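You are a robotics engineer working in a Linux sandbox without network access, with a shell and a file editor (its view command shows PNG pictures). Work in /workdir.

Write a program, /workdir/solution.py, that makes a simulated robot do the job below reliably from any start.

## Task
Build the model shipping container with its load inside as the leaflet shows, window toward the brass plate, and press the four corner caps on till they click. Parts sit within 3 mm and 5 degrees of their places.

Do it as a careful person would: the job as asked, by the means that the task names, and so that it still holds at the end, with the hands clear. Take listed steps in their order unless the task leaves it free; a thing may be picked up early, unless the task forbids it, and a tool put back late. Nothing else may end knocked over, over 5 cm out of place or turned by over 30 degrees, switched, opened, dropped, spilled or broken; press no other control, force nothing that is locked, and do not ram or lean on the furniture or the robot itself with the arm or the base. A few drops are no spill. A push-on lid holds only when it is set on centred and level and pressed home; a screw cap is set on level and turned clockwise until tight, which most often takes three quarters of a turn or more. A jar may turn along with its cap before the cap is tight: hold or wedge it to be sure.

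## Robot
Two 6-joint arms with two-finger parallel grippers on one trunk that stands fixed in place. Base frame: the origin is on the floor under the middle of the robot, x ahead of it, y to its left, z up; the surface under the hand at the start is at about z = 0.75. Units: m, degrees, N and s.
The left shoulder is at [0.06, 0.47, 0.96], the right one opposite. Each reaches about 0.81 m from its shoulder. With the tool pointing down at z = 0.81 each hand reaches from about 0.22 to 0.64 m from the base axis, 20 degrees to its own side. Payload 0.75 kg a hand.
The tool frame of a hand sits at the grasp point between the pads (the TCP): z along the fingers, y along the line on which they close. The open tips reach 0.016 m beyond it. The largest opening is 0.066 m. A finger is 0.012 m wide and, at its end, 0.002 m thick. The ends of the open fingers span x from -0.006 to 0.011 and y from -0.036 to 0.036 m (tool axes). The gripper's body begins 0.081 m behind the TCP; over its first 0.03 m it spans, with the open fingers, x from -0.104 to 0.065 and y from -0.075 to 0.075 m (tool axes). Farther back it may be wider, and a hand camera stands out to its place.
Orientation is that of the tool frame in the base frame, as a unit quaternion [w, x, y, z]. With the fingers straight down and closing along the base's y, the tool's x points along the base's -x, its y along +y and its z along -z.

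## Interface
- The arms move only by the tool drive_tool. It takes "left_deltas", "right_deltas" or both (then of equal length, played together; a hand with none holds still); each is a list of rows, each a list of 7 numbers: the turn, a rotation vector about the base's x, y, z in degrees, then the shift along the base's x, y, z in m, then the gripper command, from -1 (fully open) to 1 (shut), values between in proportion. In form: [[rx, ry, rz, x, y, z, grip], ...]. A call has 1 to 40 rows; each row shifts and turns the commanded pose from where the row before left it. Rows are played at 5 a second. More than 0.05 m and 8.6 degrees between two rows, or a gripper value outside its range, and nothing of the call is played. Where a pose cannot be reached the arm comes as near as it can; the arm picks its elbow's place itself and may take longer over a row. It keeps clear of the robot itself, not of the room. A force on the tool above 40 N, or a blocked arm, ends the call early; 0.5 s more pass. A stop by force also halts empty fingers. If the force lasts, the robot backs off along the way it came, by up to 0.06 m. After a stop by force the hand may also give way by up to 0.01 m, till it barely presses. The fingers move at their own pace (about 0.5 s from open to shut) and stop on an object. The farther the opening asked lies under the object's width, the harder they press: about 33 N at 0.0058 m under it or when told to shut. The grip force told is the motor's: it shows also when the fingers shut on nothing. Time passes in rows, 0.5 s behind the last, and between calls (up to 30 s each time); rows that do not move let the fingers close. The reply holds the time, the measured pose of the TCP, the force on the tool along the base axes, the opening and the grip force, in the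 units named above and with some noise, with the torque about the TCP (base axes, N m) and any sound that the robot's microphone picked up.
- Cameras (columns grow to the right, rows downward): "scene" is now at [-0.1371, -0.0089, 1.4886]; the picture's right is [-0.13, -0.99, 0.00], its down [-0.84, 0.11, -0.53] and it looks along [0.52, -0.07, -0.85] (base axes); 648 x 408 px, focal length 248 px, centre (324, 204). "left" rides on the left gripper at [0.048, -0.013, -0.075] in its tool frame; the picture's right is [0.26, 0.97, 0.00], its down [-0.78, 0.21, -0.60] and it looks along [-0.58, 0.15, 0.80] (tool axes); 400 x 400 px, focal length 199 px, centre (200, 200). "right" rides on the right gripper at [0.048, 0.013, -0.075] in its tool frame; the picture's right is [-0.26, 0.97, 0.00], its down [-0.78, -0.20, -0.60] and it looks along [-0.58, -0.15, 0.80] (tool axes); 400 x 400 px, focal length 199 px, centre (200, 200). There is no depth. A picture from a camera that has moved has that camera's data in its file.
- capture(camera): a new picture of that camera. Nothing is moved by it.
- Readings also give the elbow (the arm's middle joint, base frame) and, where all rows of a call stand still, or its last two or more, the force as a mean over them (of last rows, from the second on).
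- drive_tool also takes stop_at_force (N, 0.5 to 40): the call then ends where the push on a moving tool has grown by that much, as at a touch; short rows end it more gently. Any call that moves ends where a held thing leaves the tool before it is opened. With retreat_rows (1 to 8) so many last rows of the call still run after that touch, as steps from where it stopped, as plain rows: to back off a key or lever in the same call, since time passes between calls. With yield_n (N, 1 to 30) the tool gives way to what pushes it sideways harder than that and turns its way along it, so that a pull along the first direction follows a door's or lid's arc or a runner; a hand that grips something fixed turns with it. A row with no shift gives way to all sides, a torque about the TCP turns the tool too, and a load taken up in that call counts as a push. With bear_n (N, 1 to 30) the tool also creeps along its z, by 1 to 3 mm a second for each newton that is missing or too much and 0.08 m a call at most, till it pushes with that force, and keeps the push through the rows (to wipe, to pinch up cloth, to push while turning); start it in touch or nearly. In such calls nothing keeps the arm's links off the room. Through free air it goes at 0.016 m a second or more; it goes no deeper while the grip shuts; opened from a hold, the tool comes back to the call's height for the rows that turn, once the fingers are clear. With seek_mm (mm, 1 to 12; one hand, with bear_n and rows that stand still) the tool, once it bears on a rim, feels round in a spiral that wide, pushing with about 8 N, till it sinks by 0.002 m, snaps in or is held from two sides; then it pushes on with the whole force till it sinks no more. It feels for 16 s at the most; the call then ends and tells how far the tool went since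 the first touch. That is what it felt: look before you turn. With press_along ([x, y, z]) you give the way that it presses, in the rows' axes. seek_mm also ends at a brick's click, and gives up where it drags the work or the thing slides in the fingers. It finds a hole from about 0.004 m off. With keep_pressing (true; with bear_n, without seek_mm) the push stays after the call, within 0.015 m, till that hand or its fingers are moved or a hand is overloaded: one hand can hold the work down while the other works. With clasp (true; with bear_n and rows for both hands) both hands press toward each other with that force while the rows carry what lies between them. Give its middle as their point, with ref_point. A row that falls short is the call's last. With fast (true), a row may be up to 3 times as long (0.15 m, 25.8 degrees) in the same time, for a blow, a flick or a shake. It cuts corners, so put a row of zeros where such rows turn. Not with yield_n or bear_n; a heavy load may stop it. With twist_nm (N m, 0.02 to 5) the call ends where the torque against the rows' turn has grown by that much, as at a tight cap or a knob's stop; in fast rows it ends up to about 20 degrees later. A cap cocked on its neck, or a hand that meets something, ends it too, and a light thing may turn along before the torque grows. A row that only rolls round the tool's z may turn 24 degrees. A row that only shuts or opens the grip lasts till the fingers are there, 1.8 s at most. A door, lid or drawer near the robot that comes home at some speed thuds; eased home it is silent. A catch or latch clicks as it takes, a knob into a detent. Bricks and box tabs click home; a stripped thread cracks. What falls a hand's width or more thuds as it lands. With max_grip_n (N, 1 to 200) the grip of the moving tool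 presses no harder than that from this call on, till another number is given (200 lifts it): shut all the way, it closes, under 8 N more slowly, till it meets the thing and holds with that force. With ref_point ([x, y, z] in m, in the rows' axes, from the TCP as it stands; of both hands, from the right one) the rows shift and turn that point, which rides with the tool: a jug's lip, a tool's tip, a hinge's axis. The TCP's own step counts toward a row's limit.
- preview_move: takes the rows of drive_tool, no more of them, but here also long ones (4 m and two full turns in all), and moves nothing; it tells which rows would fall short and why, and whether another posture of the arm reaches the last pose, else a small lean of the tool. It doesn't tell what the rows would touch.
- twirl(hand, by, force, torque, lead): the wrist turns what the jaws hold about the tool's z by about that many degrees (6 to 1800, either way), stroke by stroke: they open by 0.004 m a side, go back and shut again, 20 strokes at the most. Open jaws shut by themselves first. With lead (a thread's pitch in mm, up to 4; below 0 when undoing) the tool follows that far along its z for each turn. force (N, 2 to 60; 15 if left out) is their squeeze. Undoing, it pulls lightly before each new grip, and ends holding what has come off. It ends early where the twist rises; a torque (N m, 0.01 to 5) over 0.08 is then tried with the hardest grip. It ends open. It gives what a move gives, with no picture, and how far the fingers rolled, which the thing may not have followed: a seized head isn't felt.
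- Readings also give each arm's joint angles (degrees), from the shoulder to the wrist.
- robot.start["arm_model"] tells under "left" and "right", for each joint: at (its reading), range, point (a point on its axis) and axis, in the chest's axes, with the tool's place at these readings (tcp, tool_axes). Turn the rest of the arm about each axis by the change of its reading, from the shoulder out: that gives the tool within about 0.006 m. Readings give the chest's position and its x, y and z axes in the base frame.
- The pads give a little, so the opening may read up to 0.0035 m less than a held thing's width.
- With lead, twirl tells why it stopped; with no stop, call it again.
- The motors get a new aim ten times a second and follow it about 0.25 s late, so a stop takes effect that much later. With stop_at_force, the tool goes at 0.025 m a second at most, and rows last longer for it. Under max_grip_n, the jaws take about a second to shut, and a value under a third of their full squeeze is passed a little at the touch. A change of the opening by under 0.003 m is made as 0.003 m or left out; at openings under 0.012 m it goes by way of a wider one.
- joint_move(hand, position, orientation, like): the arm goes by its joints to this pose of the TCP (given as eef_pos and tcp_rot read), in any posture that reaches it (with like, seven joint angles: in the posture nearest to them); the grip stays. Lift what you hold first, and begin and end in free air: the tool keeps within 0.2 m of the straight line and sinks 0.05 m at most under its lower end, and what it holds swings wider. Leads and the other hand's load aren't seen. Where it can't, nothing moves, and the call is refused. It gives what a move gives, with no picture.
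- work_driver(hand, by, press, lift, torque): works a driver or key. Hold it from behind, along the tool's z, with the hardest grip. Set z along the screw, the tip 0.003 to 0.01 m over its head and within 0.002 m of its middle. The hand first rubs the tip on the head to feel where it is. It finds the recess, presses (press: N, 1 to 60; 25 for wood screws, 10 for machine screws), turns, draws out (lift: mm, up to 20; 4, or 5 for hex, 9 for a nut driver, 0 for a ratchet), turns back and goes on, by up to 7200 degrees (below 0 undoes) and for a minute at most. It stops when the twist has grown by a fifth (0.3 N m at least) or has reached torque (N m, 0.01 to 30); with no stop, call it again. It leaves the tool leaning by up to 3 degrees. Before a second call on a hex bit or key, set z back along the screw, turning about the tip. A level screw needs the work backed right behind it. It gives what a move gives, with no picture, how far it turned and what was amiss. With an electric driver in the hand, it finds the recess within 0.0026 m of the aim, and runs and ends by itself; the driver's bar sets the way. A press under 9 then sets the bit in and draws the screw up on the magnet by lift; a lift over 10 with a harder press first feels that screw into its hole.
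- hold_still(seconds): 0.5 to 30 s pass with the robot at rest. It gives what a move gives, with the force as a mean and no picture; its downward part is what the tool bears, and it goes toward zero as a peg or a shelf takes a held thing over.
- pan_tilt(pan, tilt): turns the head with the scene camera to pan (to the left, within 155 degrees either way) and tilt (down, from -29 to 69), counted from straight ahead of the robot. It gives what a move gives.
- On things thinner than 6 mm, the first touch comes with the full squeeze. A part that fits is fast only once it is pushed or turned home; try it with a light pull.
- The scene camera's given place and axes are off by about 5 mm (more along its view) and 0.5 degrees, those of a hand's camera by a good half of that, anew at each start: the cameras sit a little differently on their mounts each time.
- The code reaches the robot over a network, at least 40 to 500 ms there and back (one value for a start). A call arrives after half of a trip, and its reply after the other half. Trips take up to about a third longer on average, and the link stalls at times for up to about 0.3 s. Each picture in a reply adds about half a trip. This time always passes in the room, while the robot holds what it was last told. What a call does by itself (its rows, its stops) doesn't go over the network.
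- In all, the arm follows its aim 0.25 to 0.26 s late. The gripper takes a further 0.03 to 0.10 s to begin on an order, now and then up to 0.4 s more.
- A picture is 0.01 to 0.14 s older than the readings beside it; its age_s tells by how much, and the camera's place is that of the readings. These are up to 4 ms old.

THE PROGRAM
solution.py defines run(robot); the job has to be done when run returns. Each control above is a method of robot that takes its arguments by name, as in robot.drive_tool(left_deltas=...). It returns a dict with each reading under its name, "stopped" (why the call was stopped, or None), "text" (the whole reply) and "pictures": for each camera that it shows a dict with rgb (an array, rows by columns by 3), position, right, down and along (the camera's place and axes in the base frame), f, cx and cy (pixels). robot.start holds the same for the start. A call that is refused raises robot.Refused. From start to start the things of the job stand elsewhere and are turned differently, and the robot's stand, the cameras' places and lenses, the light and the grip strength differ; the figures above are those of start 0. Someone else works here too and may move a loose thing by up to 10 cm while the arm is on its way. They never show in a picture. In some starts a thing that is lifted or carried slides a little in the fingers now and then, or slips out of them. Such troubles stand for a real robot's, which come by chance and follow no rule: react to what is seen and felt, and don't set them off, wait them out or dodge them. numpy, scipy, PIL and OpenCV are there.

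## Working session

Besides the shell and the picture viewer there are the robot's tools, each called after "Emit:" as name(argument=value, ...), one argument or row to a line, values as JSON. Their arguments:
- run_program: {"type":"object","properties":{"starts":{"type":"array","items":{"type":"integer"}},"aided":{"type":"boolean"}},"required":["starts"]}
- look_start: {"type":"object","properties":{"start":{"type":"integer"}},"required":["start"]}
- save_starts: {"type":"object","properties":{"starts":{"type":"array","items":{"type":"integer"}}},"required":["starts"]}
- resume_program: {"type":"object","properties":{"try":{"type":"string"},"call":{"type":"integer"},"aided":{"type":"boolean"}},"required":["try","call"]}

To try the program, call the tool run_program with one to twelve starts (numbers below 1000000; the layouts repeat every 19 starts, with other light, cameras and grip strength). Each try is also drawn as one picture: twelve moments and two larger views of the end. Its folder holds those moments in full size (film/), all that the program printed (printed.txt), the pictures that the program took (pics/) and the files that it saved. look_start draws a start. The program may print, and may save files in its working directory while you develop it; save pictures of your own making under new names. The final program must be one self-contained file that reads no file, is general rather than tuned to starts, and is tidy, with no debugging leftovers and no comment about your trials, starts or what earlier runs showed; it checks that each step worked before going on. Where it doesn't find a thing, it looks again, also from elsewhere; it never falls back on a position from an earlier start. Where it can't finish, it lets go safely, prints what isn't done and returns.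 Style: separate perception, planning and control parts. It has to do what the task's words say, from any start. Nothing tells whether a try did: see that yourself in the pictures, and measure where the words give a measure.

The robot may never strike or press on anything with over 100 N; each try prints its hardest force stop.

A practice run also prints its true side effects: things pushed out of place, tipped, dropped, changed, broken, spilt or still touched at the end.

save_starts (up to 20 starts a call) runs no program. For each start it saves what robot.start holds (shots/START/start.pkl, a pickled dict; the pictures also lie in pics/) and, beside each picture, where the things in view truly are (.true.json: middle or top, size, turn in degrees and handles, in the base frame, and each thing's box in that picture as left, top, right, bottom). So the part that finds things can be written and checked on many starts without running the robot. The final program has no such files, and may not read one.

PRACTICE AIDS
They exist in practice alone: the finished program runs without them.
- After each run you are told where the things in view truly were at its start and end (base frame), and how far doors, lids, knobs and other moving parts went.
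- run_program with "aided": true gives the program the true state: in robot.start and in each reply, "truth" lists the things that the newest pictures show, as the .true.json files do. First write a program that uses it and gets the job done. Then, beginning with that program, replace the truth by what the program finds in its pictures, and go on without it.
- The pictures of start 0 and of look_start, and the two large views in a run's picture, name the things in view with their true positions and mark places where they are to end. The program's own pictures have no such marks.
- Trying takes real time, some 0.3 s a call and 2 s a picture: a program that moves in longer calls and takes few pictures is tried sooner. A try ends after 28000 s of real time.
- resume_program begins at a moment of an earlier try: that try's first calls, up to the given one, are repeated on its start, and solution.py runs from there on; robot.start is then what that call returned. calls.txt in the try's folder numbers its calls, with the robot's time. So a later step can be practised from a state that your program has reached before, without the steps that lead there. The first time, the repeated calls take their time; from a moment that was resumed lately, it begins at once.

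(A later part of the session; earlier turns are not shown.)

```bash
cd /workdir; cat src/60_sight.py src/65_find.py
```

```text
# How far a held thing may creep or slide, as twists about the middle of the pads.
CREEP = np.array([0.3 * DEG, 1 * DEG, 0.3 * DEG, 0.6 * MM, 0.2 * MM, 0.6 * MM])
SLIDE = np.array([0.5 * DEG, 10 * DEG, 0.5 * DEG, 4 * MM, 0.2 * MM, 4 * MM])


def share_fitting(traces):
    """The share of the traces' points that lie on edges of their pictures, and how many points there are."""
    fits, sizes = np.array([(0, 3)] + [(trace.fit, len(trace.points)) for trace in traces if trace]).T
    return fits @ sizes / sizes.sum(), sizes.sum()


class Sight:
    """Brings pictures into the belief."""

    GOOD, CLEAR = 0.45, 0.62

    def __init__(self, belief):
        self.belief, self.whites, self.bar = belief, {}, self.GOOD

    @contextlib.contextmanager
    def being_strict(self):
        self.bar = self.CLEAR
        yield
        self.bar = self.GOOD

    def picture(self, data, hand=None):
        if hand:
            camera = hand.camera
        else:
            camera = self.belief.enter(Frame(None, camera_pose(data)), spread(0.6, 0.6, 5, 8))
        picture = Picture(data, camera, hand)
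        tints = self.whites.setdefault(hand, [])
        if len(tints) < 5 and picture.table_tint() is not None:
            tints.append(picture.table_tint())
        picture.white = np.median(tints, 0) if tints else np.array([-0.05, -0.15, -0.5])
        return picture

    def place(self, picture):
        """Brings the pose of an earlier picture up to date with what is known of the arm."""
        hand = picture.hand
        picture.mask_fingers()
        picture.pose = hand.parent.pose_at(picture.joints) @ hand.camera.local if hand else picture.camera.pose

    def refine(self, thing, pictures):
        """Fits one thing to these pictures. Gives the share of its visible edges that they show."""
        return share_fitting([self.observe(picture, [thing]).get(thing) for picture in pictures])[0]

    def traces(self, picture, things):
        picture.pose = picture.camera.pose
        near = [thing for thing in things if picture.covers(thing.middle[None], thing.shape.radius)[0]]
        bodies = self.belief.bodies(picture.hand)
        traces = [Trace(picture, thing, bodies) for thing in near]
        traces = [trace for trace in traces if len(trace.points) >= 6]
        if traces:
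            mark_crowded(traces)
        return traces

    def blur_of(self, trace):
        """By how many pixels the trace may be off."""
        doubt = self.belief.doubt(trace.thing, trace.picture.camera)
        return np.sqrt(np.percentile(((trace.rows @ doubt) * trace.rows).sum(1), 85))

    def absorb(self, picture, things, hints=()):
        """Updates the belief by those of the things that fit the picture. Gives the traces of all."""
        belief, traces = self.belief, []
        saved = belief.save()

        def measure(step):
            picture.pose = picture.camera.pose
            if step == 0:
                traces[:] = self.traces(picture, things)
            return [trace.measure((3.0, 2.5, 2.0, 1.5, 1.5)[step]) for trace in traces]

        belief.update(picture.camera, measure, 5, hints)
        picture.pose = picture.camera.pose
        poor = [trace for trace in traces if trace.fit < self.bar]
        if poor or not traces:
            belief.restore(saved)
            rest = [trace.thing for trace in traces if trace not in poor]
            return poor + (self.absorb(picture, rest, [hint for hint in hints if hint[0] in rest]) if rest else [])
        return traces

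    def seek(self, trace):
        """Searches as far around a thing as it is in doubt, then absorbs it."""
        thing, picture, blur = trace.thing, trace.picture, self.blur_of(trace)
        root = root_of(self.belief.doubt(thing, picture.camera))
        place, _ = anneal([picture], thing.kind, thing.pose, 1.2 * root, blur / 1.5, 150 if blur < 6 else 500)
        return self.absorb(picture, [thing], [(thing, twist_between(thing.pose, place))])

    def follow(self, thing, pictures, pads):
        """Absorbs pictures of a held thing, after trying whether they fit better if it has slid on the pads."""
        belief, outcomes = self.belief, []
        slide, saved = adjoint(inverse(thing.pose) @ pads) * SLIDE, belief.save()
        doubt = belief.doubt(thing, thing.parent) + slide @ slide.T
        for slid in False, True:
            if slid:
                place = anneal(pictures, thing.kind, thing.pose, root_of(doubt), 6, 400)[0]
                belief.put(thing, thing.parent, place, np.zeros(6))
                belief.loosen(thing, 1.5 * CREEP, pads)
            fit = self.refine(thing, pictures)
            worth = fit + merit(pictures, thing.kind, thing.pose[None], 1.6, 200)[0]
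            outcomes.append((worth - slid * 0.2 / len(pictures), fit, belief.save()))
            belief.restore(saved)
        note("follow", thing.kind.name, len(pictures), *[np.array(outcome[:2]) for outcome in outcomes])
        belief.restore(max(outcomes, key=lambda outcome: outcome[0])[2])

    def observe(self, picture, things=None):
        """Absorbs a picture. Gives the trace of each thing that should show in it."""
        hand, done = picture.hand, {}
        picture.mask_fingers()
        if hand:
            now = hand.parent.joints, hand.opening
            self.belief.read(hand, picture.joints, picture.opening)
        left = list(self.belief.things if things is None else things)
        while left:
            traces = self.traces(picture, left)
            sure = [trace.thing for trace in traces if self.blur_of(trace) < 1.5]
            if not traces:
                break
            largest = max(traces, key=lambda trace: len(trace.points) * trace.thing.shape.radius)
            taken = sure if largest.thing in sure else [largest.thing]
            done.update({trace.thing: trace for trace in
                         (self.absorb(picture, sure) if largest.thing in sure else self.seek(largest))})
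            left = [trace.thing for trace in traces if trace.thing not in taken]
        picture.pose = picture.camera.pose
        if hand:
            self.belief.read(hand, *now)
        return done


def camera_pose(data):
    axes = np.array([data["right"], data["down"], data["along"]], float).T
    return pose(data["position"], Rotation.from_matrix(axes).as_matrix())


# ======================================================================================
# Perception: finding the things
# ======================================================================================

def flat_poses(spots, yaws):
    """Level poses at each of the spots with each of the yaws."""
    poses = np.tile(np.eye(4), (len(spots), len(yaws), 1, 1))
    poses[:, :, :3, :3], poses[:, :, :3, 3] = about(2, np.asarray(yaws, float)), np.asarray(spots)[:, None]
    return poses.reshape(-1, 4, 4)


def ground(belief, points, skip=None):
    """The height of what lies under each point: the table, a board, the plinth or a broad part."""
    heights = np.full(len(points), TABLE)
    for thing in belief.things:
        if thing.kind in (BOARD, PLINTH, PALLET, BIN, ROOF) and thing is not skip and thing.pose[2, 2] > 0.995:
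            local = apply(inverse(thing.pose), points)[:, :2]
            for low, high in [] if isinstance(thing.parent, Hand) else thing.solid.boxes:
                if (high - low)[:2].max() > 10 * MM:
                    under = ((local >= low[:2]) & (local <= high[:2])).all(1)
                    heights = np.maximum(heights, under * (thing.pose[2, 3] + high[2]))
    return heights


def overlap(kind, place, other):
    """Which share of a thing at that place would lie inside the other thing."""
    distances = other.solid.distance(apply(inverse(other.pose) @ place, kind.bulk))
    return np.mean(distances < (other.kind in PARTS) * 1.5 * MM)


class Finder:
    """Searches whole pictures for things that are not yet known."""

    AREA = np.mgrid[0.16:0.72:0.005, -0.7:0.66:0.005, TABLE:TABLE + 1].reshape(3, -1).T
    FAINT = 1.1

    def __init__(self, sight):
        self.sight, self.belief, self.seats = sight, sight.belief, []

    def area(self, spots=None, radius=0.0):
        """The points of the table, or those within the radius of one of the spots."""
        area = self.AREA[self.belief.table_room(self.AREA) > -5 * MM]
        return area if spots is None else area[cKDTree(spots[:, :2]).query(area[:, :2])[0] < radius]

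    def votes(self, pictures, colour, points, radius):
        """How much the pictures show that colour at each point, where no known thing explains it."""
        total, weights = np.zeros(len(points)), np.full(len(points), 0.3)
        for picture in pictures:
            shown = np.flatnonzero(picture.covers(points, 0))
            values, seen = picture.lookup(picture.colour(colour), points[shown])
            weight = seen / norm(points[shown] - picture.pose[:3, 3], 1)
            for alike, share in (True, 0), (False, values / 100):
                claimed = np.zeros_like(picture.free)
                for thing in self.belief.things:
                    if thing.kind in PARTS and alike == (thing.kind.colour == colour) and picture.covers(
                            thing.middle[None], radius)[0]:
                        outline = cv2.convexHull(np.int32(picture.project(apply(thing.pose, thing.shape.corners))))
                        cv2.fillConvexPoly(claimed, outline.clip(-9000, 9000), 1)
                weight = weight * np.where(picture.lookup(claimed, points[shown])[0], share, 1)
            total[shown] += weight * values / 100
            weights[shown] += weight
        return total / weights

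    def outline_table(self, pictures):
        """Takes the table to be the hull of the largest pale patch at its height."""
        rows = len(np.unique(self.AREA[:, 0]))
        pale = np.uint8(self.votes(pictures, "table", self.AREA, 0) > 0.55).reshape(rows, -1)
        labels = cv2.connectedComponents(cv2.morphologyEx(pale, cv2.MORPH_OPEN, np.ones((3, 3))))[1].ravel()
        if labels.any():
            patch = self.AREA[labels == np.bincount(labels)[1:].argmax() + 1]
            boards = [apply(board.pose, BOARD.shape.corners) for board in self.belief.all(BOARD)]
            self.belief.table_sides = ConvexHull(np.vstack([patch] + boards)[:, :2]).equations

    def plinth(self, picture):
        """The likeliest pose of the plinth in a picture, but for a half turn."""
        spots = np.mgrid[0.26:0.7:0.008, -0.34:0.29:0.008, TABLE:TABLE + 1].reshape(3, -1).T
        poses, blur = flat_poses(spots, np.arange(0, 180, 6) * DEG), 6 if picture.hand else 2.5
        merits, tries = merit([picture], PLINTH, poses, blur), []
        for _ in range(4):
            start = poses[merits.argmax()]
            tries.append(anneal([picture], PLINTH, start, np.diag(spread(0, 3, 5, 0)), blur, 100))
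            merits[norm(poses[:, :3, 3] - start[:3, 3], 1) < 15 * MM] = -1
        note("plinth", *[np.r_[worth, place[:2, 3], yaw_of(place) / DEG] for place, worth in tries])
        return max(tries, key=lambda item: item[1])[0]

    def wood_middle(self, scene, centre, side):
        """The middle of the wood that shows on one side of the centre."""
        ahead, aside, _ = (self.AREA - centre).T
        points = self.AREA[(np.abs(ahead) < 0.2) & (0.08 < aside * side) & (aside * side < 0.5)]
        weights = self.votes([scene], "wood", points, 0) ** 2 + 1e-3
        return weights @ points / weights.sum()

    def hints(self, scene, kind, count):
        """A few spots, well apart, where a picture of the whole table shows the colour of that kind."""
        spots, found = self.area(), []
        spots[:, 2] = ground(self.belief, spots) + min(kind.width, kind.height) / 2
        votes = self.votes([scene], kind.colour, spots, kind.shape.radius)
        while len(found) < count and votes.max() > 0.3:
            found.append(spots[votes.argmax()])
            votes[norm(spots - found[-1], 1) < 80 * MM] = 0
        return np.array(found)

    def guesses(self, pictures, kind, stance, area, count):
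        """The likeliest poses in that stance within the area, well apart from each other."""
        radius, found = kind.shape.radius, []
        spots = np.c_[area[:, :2], ground(self.belief, area)]
        if kind is BOARD or kind in WALLS:
            spots[:, 2] = TABLE if kind is BOARD else RACK_FLOOR
        votes = self.votes(pictures, kind.cue[0], spots + apply(stance, Z * kind.cue[1]), radius)
        period = 2 * np.pi / kind.folds if kind.folds else 1e-3
        period = period if stance[2, 2] ** 2 > 0.5 else np.pi if kind.reversible or kind is CAP else 2 * np.pi
        yaws = np.linspace(0, period, int(period * min(radius, 0.12) / (7 * MM)) + 1, endpoint=False)
        poses = flat_poses(spots[votes > np.clip(0.7 * votes.max(initial=0), 0.05, 0.45)], yaws) @ stance
        merits = merit(pictures, kind, poses, 6 if kind is BOARD else 2.5)
        middles = poses[:, :3] @ np.r_[kind.shape.middle, 1]
        while len(found) < count and merits.max(initial=0) > 0.2:
            best = merits.argmax()
            clash = any(overlap(kind, poses[best], other) > 0.3 for other in self.belief.things)
            found += [] if clash else [poses[best]]
            merits[norm(middles - middles[best], 1) < (8 * MM if clash else min(0.6 * radius, 20 * MM))] = 0
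        return found

    def leanings(self, kind, place):
        """The pose, and one that leans on a board's edge if it lies across one."""
        middle = apply(place, kind.shape.middle)
        for board in self.belief.all(BOARD):
            local = apply(inverse(board.pose), middle)[:2]
            beyond = np.abs(local) - BOARD.shape.high[:2]
            if -8 * MM < beyond.max() < kind.shape.radius < 50 * MM:
                outward = board.pose[:3, beyond.argmax()] * np.sign(local[beyond.argmax()])
                lifted = np.r_[middle[:2], TABLE + 8 * MM + kind.height / 2]
                return [place, pose(lifted, rot(np.cross(Z, outward) * 21 * DEG)) @ shifted(place, -middle)]
        return [place]

    def best_pictures(self, pictures, kind, place, count):
        points = apply(place, kind.sketches[60][0][:, 0])
        worth = [picture.shows(points).sum() / norm(place[:3, 3] - picture.pose[:3, 3]) for picture in pictures]
        return [pictures[index] for index in np.argsort(worth)[::-1][:count] if worth[index] > 0]

    def candidates(self, pictures, kind, area, count, askew):
        """Poses that fit the pictures, the best first and no two alike, each with its merit."""
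        sigmas = spread(0, 2, 6, 0) if kind is BOARD else spread(1, 2, 4, 1) if kind in WALLS else spread(10, 5, 4, 3)
        guesses = [guess for stance in kind.stances for guess in self.guesses(pictures, kind, stance, area, count)]
        tries, kept = [], []
        for guess in guesses + [seat.place for seat in self.seats if seat.kind is kind and not seat.part]:
            chosen = self.best_pictures(pictures, kind, guess, 8 if kind.shape.radius > 0.1 else 4)
            starts = [(start, sigmas, 50) for start in self.leanings(kind, guess)]
            starts += [(shifted(guess, Z * 5 * MM), spread(22, 15, 5, 6), 200)] * askew
            tries += [anneal(chosen, kind, start, about_middle(kind, doubt), 4, size)[0]
                      for start, doubt, size in starts if chosen]
        merits = merit(pictures, kind, np.array(tries).reshape(-1, 4, 4), 1.6, 200)
        for index in np.argsort(-merits):
            steps = [inverse(place) @ tries[index] for place, _ in kept]
            if not any(norm(apply(step, kind.shape.middle) - kind.shape.middle) < 2.5 * MM and step[2, 2] > 0.99
                       for step in steps):
                kept.append((tries[index], merits[index]))
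        return kept

    def enter(self, pictures, kind, place, score):
        """Adds a thing to the belief and fits it to the pictures."""
        thing = self.belief.add(kind, place, spread(0.03, 1, 3, 0.3) if kind is BOARD else spread(2, 2, 1.5, 1.5))
        thing.worth = score + self.sight.refine(thing, self.best_pictures(pictures, kind, place, 6))
        return thing

    def find(self, pictures, kind, wanted, area, askew=False):
        """Adds up to so many things of that kind to the belief, and gives them; if askew, at any tilt."""
        for picture in pictures:
            self.sight.place(picture)
        rated, found, saved = [], [], self.belief.save()
        for place, score in self.candidates(pictures, kind, area, wanted + (9 if kind is BOARD else 3), askew):
            if len(rated) < 2 * wanted + 4 and self.is_free(kind, place):
                thing = self.enter(pictures, kind, place, score)
                rated.append((thing.worth - 0.08 * (abs(place[2, 2]) < 0.7 or place[2, 2] < 0), place, score))
                self.belief.restore(saved)
        for worth, place, score in sorted(rated, key=lambda item: -item[0]):
            if len(found) < wanted and worth > self.FAINT * (kind is not BOARD) and self.is_free(kind, place):
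                found.append(self.enter(pictures, kind, place, score))
                self.settle(found[-1], pictures)
                note("found", kind.name, score, found[-1].worth - score, found[-1].middle, tilt_of(found[-1].pose) / DEG)
        return found

    def is_free(self, kind, place):
        return all(overlap(kind, place, other) < 0.3 for other in self.belief.things)

    def settle(self, thing, pictures):
        """Tells a thing's top from its bottom, and uses that one which is nearly level must rest flat."""
        kind, upended = thing.kind, pose(Z * thing.kind.height, rot(Y * np.pi))
        if kind is BOARD:
            return
        if thing.pose[2, 2] < 0 if kind.reversible else kind is CAP and self.hole_on_top(thing, pictures):
            self.belief.reframe(thing, upended)
        if not kind.folds and abs(thing.pose[2, 2]) < 0.7:
            self.belief.reframe(thing, turn(Z * np.arctan2(-thing.pose[2, 1], -thing.pose[2, 0])))
        floor = RACK_FLOOR if kind in WALLS else ground(self.belief, thing.middle[None], thing)[0]
        flat = shifted(kind.resting(levelled(thing.pose)), np.r_[thing.middle[:2], floor])
        turned, risen = norm(twist_between(thing.pose, flat)[:3]), abs((thing.pose - flat)[2, 3])
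        if turned < (12 if kind is CAP else 6) * DEG and risen < 4 * MM:
            self.belief.pin(thing, flat, spread(1.5 if kind in WALLS else 0.1, 1000, 1000, 0.3))

    @staticmethod
    def hole_on_top(cap, pictures):
        """Whether the dark spot of a cap's hole shows on the end that is taken for its top."""
        evidence = 0
        ring = np.array([rot(Z * angle)[:, 0] for angle in np.arange(6) * np.pi / 3])
        for picture in pictures:
            eye = apply(inverse(cap.pose), picture.pose[:3, 3])
            sign, end = (1, CAP.height * Z) if eye[2] > 0 else (-1, 0 * Z)
            points = apply(cap.pose, end + np.vstack([0 * Z, ring * MM, ring * 5.5 * MM]))
            reds, seen = picture.lookup(picture.smooth()[..., 0], points)
            if seen.all() and picture.hand:
                evidence += sign * (0.75 - reds[:7].min() / np.median(reds[7:])) * (eye[2] / (eye @ eye)) ** 4
        return evidence > 0

    @staticmethod
    def brass_side(plinth, picture):
        """How strongly a picture says that the brass plate is on the plinth's +y side rather than its -y side."""
        evidence = 0
        for side in -1, 1:
            face = np.array([(x, 66 * side, 6.6) for x in (-30, -15, 0, 15, 30, -115, -100, -85, 85, 100, 115)]) * MM
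            sight = apply(inverse(plinth.pose), picture.pose[:3, 3]) - face[2]
            tints, seen = picture.lookup(picture.tints(), apply(plinth.pose, face))
            pixels = 12 * MM * picture.focal * side * sight[1] / (sight @ sight)
            if pixels > 1.5 and seen[:5].sum() > 2 and seen[5:].sum() > 2:
                yellow = tints[:, 0] - tints[:, 1]
                contrast = np.median(yellow[:5][seen[:5] > 0]) - np.median(yellow[5:][seen[5:] > 0])
                evidence += side * np.clip(contrast - 0.3, -0.3, 0.6) * min(pixels, 5)
        return evidence
```

```bash
cd /workdir; cat src/70_space.py src/75_grasp.py
```

```text
# ======================================================================================
# Planning: free space and paths
# ======================================================================================

DOWN = np.diag([-1.0, 1.0, -1.0])
STAND = Fixture(Shape([block(250, 700, 830, 925, -70, 0)]), np.eye(4))
LEAFLET = Shape([block(60, 220, 0, 250, 280, 0)])


def hand_balls(hand, opening):
    """Balls (middle and radius) that fill the fingers and, with some room to spare, the gripper."""
    side, balls = hand.parent.chain.side, []
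    for z in (15, 11, 6, 0, -7, -15, -25, -36, -48, -62):
        low, high, thickness = (np.interp(-z, -FINGER[:, 0], FINGER[:, column]) for column in (1, 2, 3))
        radius = thickness / 2
        balls += [(x, sign * (opening / 2 / MM + radius), z, radius)
                  for x in np.linspace(low + 0.8 * radius, high - 0.8 * radius, 3) for sign in (-1, 1)]
    balls += [(2, y, -97, 25) for y in np.linspace(-58, 58, 7)]
    balls += [(0, 0, z, 45) for z in (-135, -175, -215)]
    balls += [(55, -15 * side, -84, 19), (45, 0, -105, 24), (-45, 0, -115, 24)]
    balls += [ball for sign in (-1, 1) for ball in ((-80, 8 * sign, -108, 27), (-96, 15 * sign, -93, 13))]
    return np.array(balls) * MM


def load_balls(thing):
    """Balls that fill a held thing's box, in the tool's frame."""
    low, high = thing.shape.low, thing.shape.high
    radius = np.clip((high - low).min() / 2, 6 * MM, 10 * MM)
    axes = [np.linspace(a + min(radius, (b - a) / 2) * 0.7, b - min(radius, (b - a) / 2) * 0.7,
                        int((b - a) / (1.8 * radius)) + 2) for a, b in zip(low, high)]
    points = apply(thing.local, np.array(list(itertools.product(*axes))))
    return np.c_[points, np.full(len(points), radius)]


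def lowest_points(tools, balls):
    return (tools[:, 2, :3] @ balls[:, :3].T + tools[:, 2, 3:] - balls[:, 3]).min(1)


def strain(joints, slack=0):
    """A cost that grows as joints near their limits or the arm is stretched; infinite beyond the slack."""
    room = (np.minimum(joints - JOINT_RANGE[0], JOINT_RANGE[1] - joints) + slack) / DEG
    cost = (np.maximum(1 - room / 14, 0) ** 2).sum(-1) + 1.5 * np.maximum(1 - room[..., 2] / 26, 0) ** 2
    return np.where((room > 0).all(-1), cost, np.inf)


class Space:
    """Where a hand can go. A load is carried low; an empty hand keeps above any thing that may have been moved."""

    FAR = 30 * MM
    TALLEST = 135 * MM

    def __init__(self, belief):
        self.belief, self.zones = belief, [STAND]

    def gaps(self, tools, balls, skip=(), hand=None):
        """For each tool pose, how near the balls come to anything, up to FAR; given a hand, to the other arm too."""
        points = np.einsum("nij,bj->nbi", tools[:, :3, :3], balls[:, :3]) + tools[:, None, :3, 3]
        gaps = np.minimum(points[..., 2] - balls[:, 3] - TABLE, self.FAR)
        extent = (norm(balls[:, :3], 1) + balls[:, 3]).max() + self.FAR
        for body in self.belief.bodies(hand) + self.zones:
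            if body in skip or (hand and body is self.belief.held(hand)):
                continue
            back, solid = inverse(body.pose), body.solid
            near = np.flatnonzero(norm(apply(back, tools[:, :3, 3]) - solid.middle, 1) < solid.radius + extent)
            local = apply(back, points[near])
            outside = np.maximum(solid.low - local, local - solid.high).max(2)
            rows, columns = np.nonzero(outside - balls[:, 3] < gaps[near])
            gaps[near[rows], columns] = np.minimum(gaps[near[rows], columns],
                                                   solid.distance(local[rows, columns]) - balls[columns, 3])
        return gaps.min(1)

    def balls(self, hand):
        loads = [load_balls(thing) for thing in self.belief.things if thing.parent is hand]
        return np.vstack([hand_balls(hand, hand.opening)] + loads)

    @staticmethod
    def raised(hand, joints, rise):
        """The joints with the tool so much higher, drawn in toward the shoulder as far as that needs."""
        tool = shifted(hand.pose_at(joints), Z * rise)
        inward = unit((hand.parent.chain.shoulder - tool[:3, 3]) * (1, 1, 0))
        options = hand.joints_for(np.array([shifted(tool, inward * step) for step in np.arange(0, 0.15, 0.005)]))
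        return options[np.argmax(options[:, 2] >= min(joints[2], 36 * DEG))]

    def ways(self, hand, goal):
        """Lists of joint angles that lead to the goal: first the lowest and plainest, then some that back off."""
        start, balls = hand.parent.joints, self.balls(hand)
        ends = np.array([hand.pose_at(joints) for joints in (start, goal)])
        safe = TABLE + self.TALLEST + (ends[:, 2, 3] - lowest_points(ends, balls)).max()
        far = norm((ends[1] - ends[0])[:2, 3]) > 40 * MM and not self.belief.held(hand)
        lowest = max(ends[:, 2, 3].min(), safe * far)
        levels = np.unique([lowest, *(max(lowest, ends[:, 2, 3].max()) + np.array([0, 25, 50, 80, 120, 160]) * MM)])
        aside = Y * hand.parent.chain.side * 70 * MM
        backs = [[joints] + [hand.joints_for(shifted(end, step)) for step in (-60 * MM * end[:3, 2], aside)]
                 for joints, end in zip((start, goal), ends)]
        for last, first in itertools.product(backs[1], backs[0]):
            for level in levels:
                rises = [(joints, level - hand.pose_at(joints)[2, 3]) for joints in (first, last)]
                lifts = [self.raised(hand, joints, rise) if rise > 5 * MM else joints for joints, rise in rises]
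                yield np.array([start, first, *lifts, last, goal])

    def route(self, hand, goal):
        """Joint angles between which the arm can go straight from where it is to the goal."""
        balls, best = self.balls(hand), (-np.inf, None)
        for stops in self.ways(hand, goal):
            if np.isfinite(strain(stops[norm(stops - stops[0], 1) > 0], 4 * DEG)).all():
                path = np.vstack([np.linspace(a, b, int(np.abs(b - a) @ (50, 50, 40, 20, 20, 10)) + 2)
                                  for a, b in zip(stops, stops[1:])])
                tools = np.array([hand.pose_at(joints) for joints in path])
                gaps = self.gaps(tools, balls, hand=hand)
                gone = np.r_[0, np.cumsum(norm(np.diff(tools[:, :3, 3], axis=0), 1))]
                needed = np.minimum(gaps[0] + 0.15 * gone, gaps[-1] + 0.15 * (gone[-1] - gone)).clip(max=20 * MM)
                if gaps.min() > min(gaps[0], gaps[-1], 4 * MM) - 2 * MM:
                    best = max(best, ((gaps - needed).min(), stops[1:]), key=lambda item: item[0])
            if best[0] > -2 * MM:
                break
        if best[1] is None:
            raise Trouble("the way is not free")
        return best[1]


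class Viewer:
    """Chooses where to hold a hand's camera."""

    def __init__(self, space):
        self.space, self.belief = space, space.belief
        tilts = [np.eye(3)] + [rot(rot(Z * angle)[:, 0] * tilt * DEG)
                               for tilt in (20, 38, 55) for angle in np.arange(8) * np.pi / 4]
        self.turns = np.array([pose(matrix=tilt @ rot(Z * angle) @ DOWN)
                               for tilt in tilts for angle in np.arange(12) * np.pi / 6])

    def choose(self, sample, target, points, distances, earlier=(), facing=None, near=None, high=False):
        """The joints that best show the points, with the target at one of the distances ahead of the fingers.

        The sample is a picture of the hand's camera. A view is worth less the more it is like an earlier
        picture, the less it looks along the directions given as facing, and the farther the joints are from
        those given as near, or else from where they are. If high, the hand keeps above parts that are not known.
        """
        hand, balls = sample.hand, self.space.balls(sample.hand)
        tools = np.vstack([pose(target) @ self.turns @ pose((0.29 * distance - 26 * MM, 0, -distance))
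                           for distance in distances])
        joints = hand.joints_for(tools)
        near, weights = (hand.parent.joints, (1, 1, 1, 0.7, 0.7, 0.5)) if near is None else (near, (0, 0, 0, 2, 0, 3))
        costs = 0.15 * strain(joints) + 0.1 * np.abs(joints - near) @ weights
        apart = (tools - self.belief.other(hand).pose)[:, 1] @ (0, 0, -WRIST_TO_TOOL, 1) * hand.parent.chain.side
        fit = np.isfinite(costs) & (apart > 0.12) & (lowest_points(tools, balls) > TABLE + high * 155 * MM)
        tools, joints, costs = tools[fit], joints[fit], costs[fit]
        cameras = tools @ hand.camera.local
        rays = points - cameras[:, None, :3, 3]
        pixels = np.int32(sample.pixels(np.einsum("nji,npj->npi", cameras[:, :3, :3], rays))).clip(0, sample.size - 1)
        lengths = norm(rays, 2)
        worth = shrunk(sample.free, 15)[pixels[..., 1], pixels[..., 0]] * ((0.1 + min(distances)) / lengths).clip(max=1)
        if facing is not None:
            worth = worth * (0.25 + norm(rays @ np.transpose(facing), 2) / lengths)
        for picture in earlier:
            before = points - picture.pose[:3, 3]
            alike = np.exp(((rays * before).sum(2) / lengths / norm(before, 1) - 1) / 0.12)
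            worth = worth * (1 - picture.shows(points) * (0.35 + 0.5 * alike))
        order = np.argsort(costs - worth.mean(1) / worth.mean(1).max(initial=1e-6))[:600]
        order = order[self.space.gaps(tools[order], balls, hand=hand) > 28 * MM][:40]
        if not len(order):
            raise Trouble("there is no place to look from")
        for body in self.belief.bodies(hand):
            back = inverse(body.pose)
            if norm(apply(back, target) - body.shape.middle) < 0.2 + body.shape.radius:
                for index, eye in zip(order, apply(back, cameras[order, :3, 3])):
                    worth[index] *= ~body.solid.hides(eye, apply(back, points), -1.5 * MM)
        worth = worth[order].mean(1)
        return joints[order[np.argmin(costs[order] - worth / max(worth.max(), 1e-6))]]


# ======================================================================================
# Planning: grips, and how a part gets to its place
# ======================================================================================

class Grip:
    """A way to hold a part: closing along the y of a frame on it, leaning about that axis, more or less deep."""

    def __init__(self, frame, width, lean, shallow):
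        matrix = rot(Y * lean) @ DOWN
        self.frame, self.width, self.tool = frame, width, frame @ pose(-matrix @ (PADS + Z * shallow), matrix)
        self.cost = 0.5 * (min(abs(lean), 50 * DEG) / (25 * DEG)) ** 2 + shallow / (4 * MM)


def grips_for(kind, upward=1.0):
    """The grips worth trying on a part whose axis points so much upward: across it, and if it lies, also endwise."""
    heights, leans = [kind.grip_height], np.arange(-42, 43, 7) if upward > 0.7 else np.arange(-174, 181, 6)
    if upward < -0.7:
        heights = [kind.height - kind.grip_height]
    if upward <= 0.7 and abs(heights[0] - kind.height / 2) > 4 * MM:
        heights.append(kind.height / 2)
    frames = [(pose(Z * height), kind.width) for height in heights]
    if abs(upward) <= 0.7 and kind.height < 52 * MM:
        frames += [(pose(kind.shape.middle, rot(X * sign * np.pi / 2)), kind.height) for sign in (-1, 1)]
    return [Grip(frame, width, lean * DEG, shallow * MM)
            for frame, width in frames for lean in leans for shallow in (0, 2.5)]


class Station:
    """A pose where a part is taken up or put down, and the turns of the part that are all the same there.

    depth: how far the part slides in. play: how far it may be off, along its x and y, and still go in.
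    """

    def __init__(self, local, turns, depth=0.0, play=(2 * MM, 0.7 * MM)):
        self.local, self.turns, self.depth, self.play = local, turns, depth, np.array(play)
        self.lift = max(depth, 8 * MM) + 16 * MM

    @property
    def place(self):
        return self.local

    @property
    def mouth(self):
        return shifted(self.place, Z * self.depth)


class Touch:
    """How a hand meets a part at a station: by which grip, with the part turned how, opened how wide."""

    def __init__(self, hand, grip, turn_about, opening, station):
        self.hand, self.grip, self.turn, self.opening, self.station = hand, grip, turn_about, opening, station

    def tool(self, place):
        return place @ self.turn @ self.grip.tool


def way_up(tools):
    """The direction nearest to straight up in which open fingers pass along a part."""
    up = Z - tools[..., :3, 1] * tools[..., 2:3, 1]
    return up / norm(up, -1)[..., None].clip(1e-6)


class Planner:
    """Finds grips that suit both ends of a move, by way of free spots if there is none."""

    CLEAR = 40 * MM
    RELAY = 4.0

    def __init__(self, space):
        self.space, self.belief, self.least_gap = space, space.belief, 1 * MM

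    def rate(self, hand, grips, station, skip, roughly=False):
        """The cost of each of these equally wide grips at the station, with the best turn and opening for it."""
        tools = station.place @ station.turns[:, None] @ np.array([grip.tool for grip in grips])
        costs = np.where((tools[..., 2, 2] < -0.55) & (np.abs(tools[..., 2, 1]) < 0.6), 0.0, np.inf)
        open_ = np.isfinite(costs)
        tools, lifted = tools[open_], tools[open_]
        lifted[:, 2, 3] += station.lift
        joints = hand.joints_for(tools)
        cost = strain(joints) + strain(hand.joints_for(lifted)) + 0.1 * joints[:, 5] ** 2
        cost += 0.3 * (1 + tools[:, 2, 2]) + 3 * tools[:, 2, 1] ** 2
        cost += 4 * np.maximum(tools[:, 1, 2] * hand.parent.chain.side, 0) ** 2 * isinstance(station, Seat)
        openings = np.minimum(np.maximum(grips[0].width + np.array([14, 6]) * MM, (22 * MM, 14 * MM)), WIDEST)
        wide, left = np.zeros(len(tools), int), np.flatnonzero(np.isfinite(cost))
        steps = np.array([0] if roughly else [0, 0.2, 0.5, 1]) * max(station.lift, self.CLEAR)
        passing = np.repeat(tools[left, None], len(steps), 1)
        passing[..., :3, 3] += way_up(tools[left])[:, None] * steps[:, None]
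        extras = []
        for opening in openings[int(roughly or isinstance(station, Seat)):]:
            gaps = self.space.gaps(passing.reshape(-1, 4, 4), hand_balls(hand, opening), skip)
            gaps = gaps.reshape(-1, len(steps)).min(1)
            extras.append(np.where(gaps > self.least_gap, np.maximum(1 - gaps / (5 * MM), 0) * 1.5, np.inf))
        extras = np.array(extras) + np.array([0, 0.7])[:len(extras), None]
        cost[left] += extras.min(0)
        wide[left] = extras.argmin(0) + 2 - len(extras)
        costs[open_], widths = cost, np.zeros(costs.shape)
        widths[open_] = openings[wide]
        return costs.min(0), [Touch(hand, grips[index], station.turns[best], widths[best, index], station)
                              for index, best in enumerate(costs.argmin(0))]

    def table(self, thing, grips, station, roughly=False):
        """The costs and touches of all grips of both hands at a station."""
        rated = [self.rate(hand, list(alike), station, [thing], roughly) for hand in self.belief.hands.values()
                 for _, alike in itertools.groupby(grips, lambda grip: grip.width)]
        return np.concatenate([costs for costs, _ in rated]), [touch for _, touches in rated for touch in touches]

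    def spots(self, thing, handy):
        """Free level spots to put a part down, well apart from each other; if handy, a few near its own arm."""
        area = Finder.AREA[::7].copy()
        area[:, 2] = ground(self.belief, area, thing)
        reach = min(thing.shape.radius, 45 * MM) + 14 * MM
        ring = np.array([rot(Z * angle)[:, 0] * reach for angle in np.arange(8) * np.pi / 4])
        level = np.all([ground(self.belief, area + step, thing) == area[:, 2] for step in ring], 0)
        area = area[level & (self.belief.table_room(area) > reach + 25 * MM) & (area[:, 0] < 0.58)]
        room = np.full(len(area), 0.1)
        for body in self.belief.things + self.belief.fixtures:
            if body is not thing and getattr(body, "kind", None) is not BOARD:
                room = np.minimum(room, body.solid.distance(apply(inverse(body.pose), area + Z * 8 * MM)))
        chosen, far = [], np.abs(norm((area - Chain(side_of(thing)).shoulder)[:, :2], 1) - 0.38)
        for index in np.argsort(handy * 0.4 * far - room):
            if room[index] > reach and all(norm(area[index] - other) > 0.06 for other in chosen):
                chosen.append(area[index])
        return chosen[:4 if handy else 24]

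    def stopovers(self, thing, upward=1.0):
        """Stations on free spots, each with an extra cost. A part that is let go askew rights itself."""
        kind, tipping = thing.kind, np.arctan2(thing.kind.width, thing.kind.height)
        stances, turns, yaws = [(0, 3 * (kind in WALLS))], kind.turns, np.arange(0, 360 / (kind.folds or 360), 22.5)
        if upward <= 0.7:
            shares = np.array([-0.5, -0.25, 0, 0.25, 0.5])
            stances = [(share * tipping, abs(share)) for share in shares] + [(np.pi, 0)] * int(upward < -0.7)
            stances += [(sign * np.pi / 2 + share * (np.pi / 2 - tipping), abs(share))
                        for sign in (-1, 1) for share in (shares if upward < -0.7 else [0])]
            turns, yaws = kind.turns[np.abs(kind.turns[:, 1, 1]) > 0.999], np.arange(0, 180, 30)
        return [(Station(flat_pose(*spot, yaw * DEG) @ kind.resting(rot(Y * angle)), turns), 3 * extra)
                for spot in self.spots(thing, upward <= 0.7) for yaw in yaws for angle, extra in stances]

    def plan(self, thing, start, goal, variety):
        """The touches at both ends of the next move of a part toward the goal; tighter ones if need be.

        The variety is how much chance adds to the costs, so that a move that failed is not merely repeated.
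        """
        try:
            for self.least_gap in 1 * MM, -1 * MM:
                touches = self.next_move(thing, start, goal, variety)
                if touches:
                    return touches
        finally:
            self.least_gap = 1 * MM
        raise Trouble(f"no grip brings the {thing.kind.name} to its place")

    def next_move(self, thing, start, goal, variety):
        grips = grips_for(thing.kind, start.place[2, 2])
        own = np.tile([grip.cost for grip in grips], 2) + RANDOM.uniform(0, variety, 2 * len(grips))
        (first, takes), (last, leaves) = self.table(thing, grips, start), self.table(thing, grips, goal)
        best = np.argmin(first + own + last)
        direct = (first + own + last)[best]
        worth_a_detour = direct > 1.5 * self.RELAY + variety and np.isfinite(first).any()
        stations, checked = self.stopovers(thing, start.place[2, 2]) if worth_a_detour else [], {}
        costs = np.array([self.table(thing, grips, station, True)[0] + extra for station, extra in stations])
        while stations:
            onward = (costs + own + last).min(1) + self.RELAY
            for _ in range(2):
                onward = np.minimum(onward, (costs + own + (costs + onward[:, None]).min(0)).min(1) + self.RELAY)
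            totals = first + own + costs + onward[:, None]
            index, choice = np.unravel_index(totals.argmin(), totals.shape)
            if totals.min() >= direct:
                break
            if index in checked:
                note("plan by a stopover", totals.min(), direct, checked[index][choice].station.place[:3, 2:].T)
                return takes[choice], checked[index][choice]
            exact, checked[index] = self.table(thing, grips, stations[index][0])
            costs[index] = exact + stations[index][1]
        note("plan direct", direct)
        return (takes[best], leaves[best]) if np.isfinite(direct) else None

    def best_turn(self, thing, station):
        """The turn in which the hand that holds a part best brings it to the station, or None if it cannot."""
        hand = thing.parent
        places = np.array([shifted(station.place, Z * station.lift * share) for share in (0, 0.5, 1)])
        tools = places @ station.turns[:, None] @ inverse(thing.local)
        gaps = self.space.gaps(tools.reshape(-1, 4, 4), hand_balls(hand, hand.opening + 4 * MM), [thing])
        gaps = gaps.reshape(-1, 3).min(1)
        costs = strain(hand.joints_for(tools), 4 * DEG).max(1) + np.maximum(1 - gaps / (2 * MM), 0)
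        costs += np.where(gaps > -2 * MM, 2.0 * (np.arange(len(gaps)) > 0), np.inf)
        return station.turns[costs.argmin()] if np.isfinite(costs.min()) else None

    def anywhere(self, thing):
        """Stations to get rid of a held part: upright if that can be, and else the way it hangs in the fingers."""
        yield from [] if thing.kind in WALLS else [station for station, _ in self.stopovers(thing)]
        hanging = thing.kind.resting(DOWN @ thing.local[:3, :3])
        for spot, yaw in itertools.product(self.spots(thing, True), (0, 45, -45)):
            yield Station(flat_pose(*spot, yaw * DEG) @ hanging, thing.kind.turns[:1])
```

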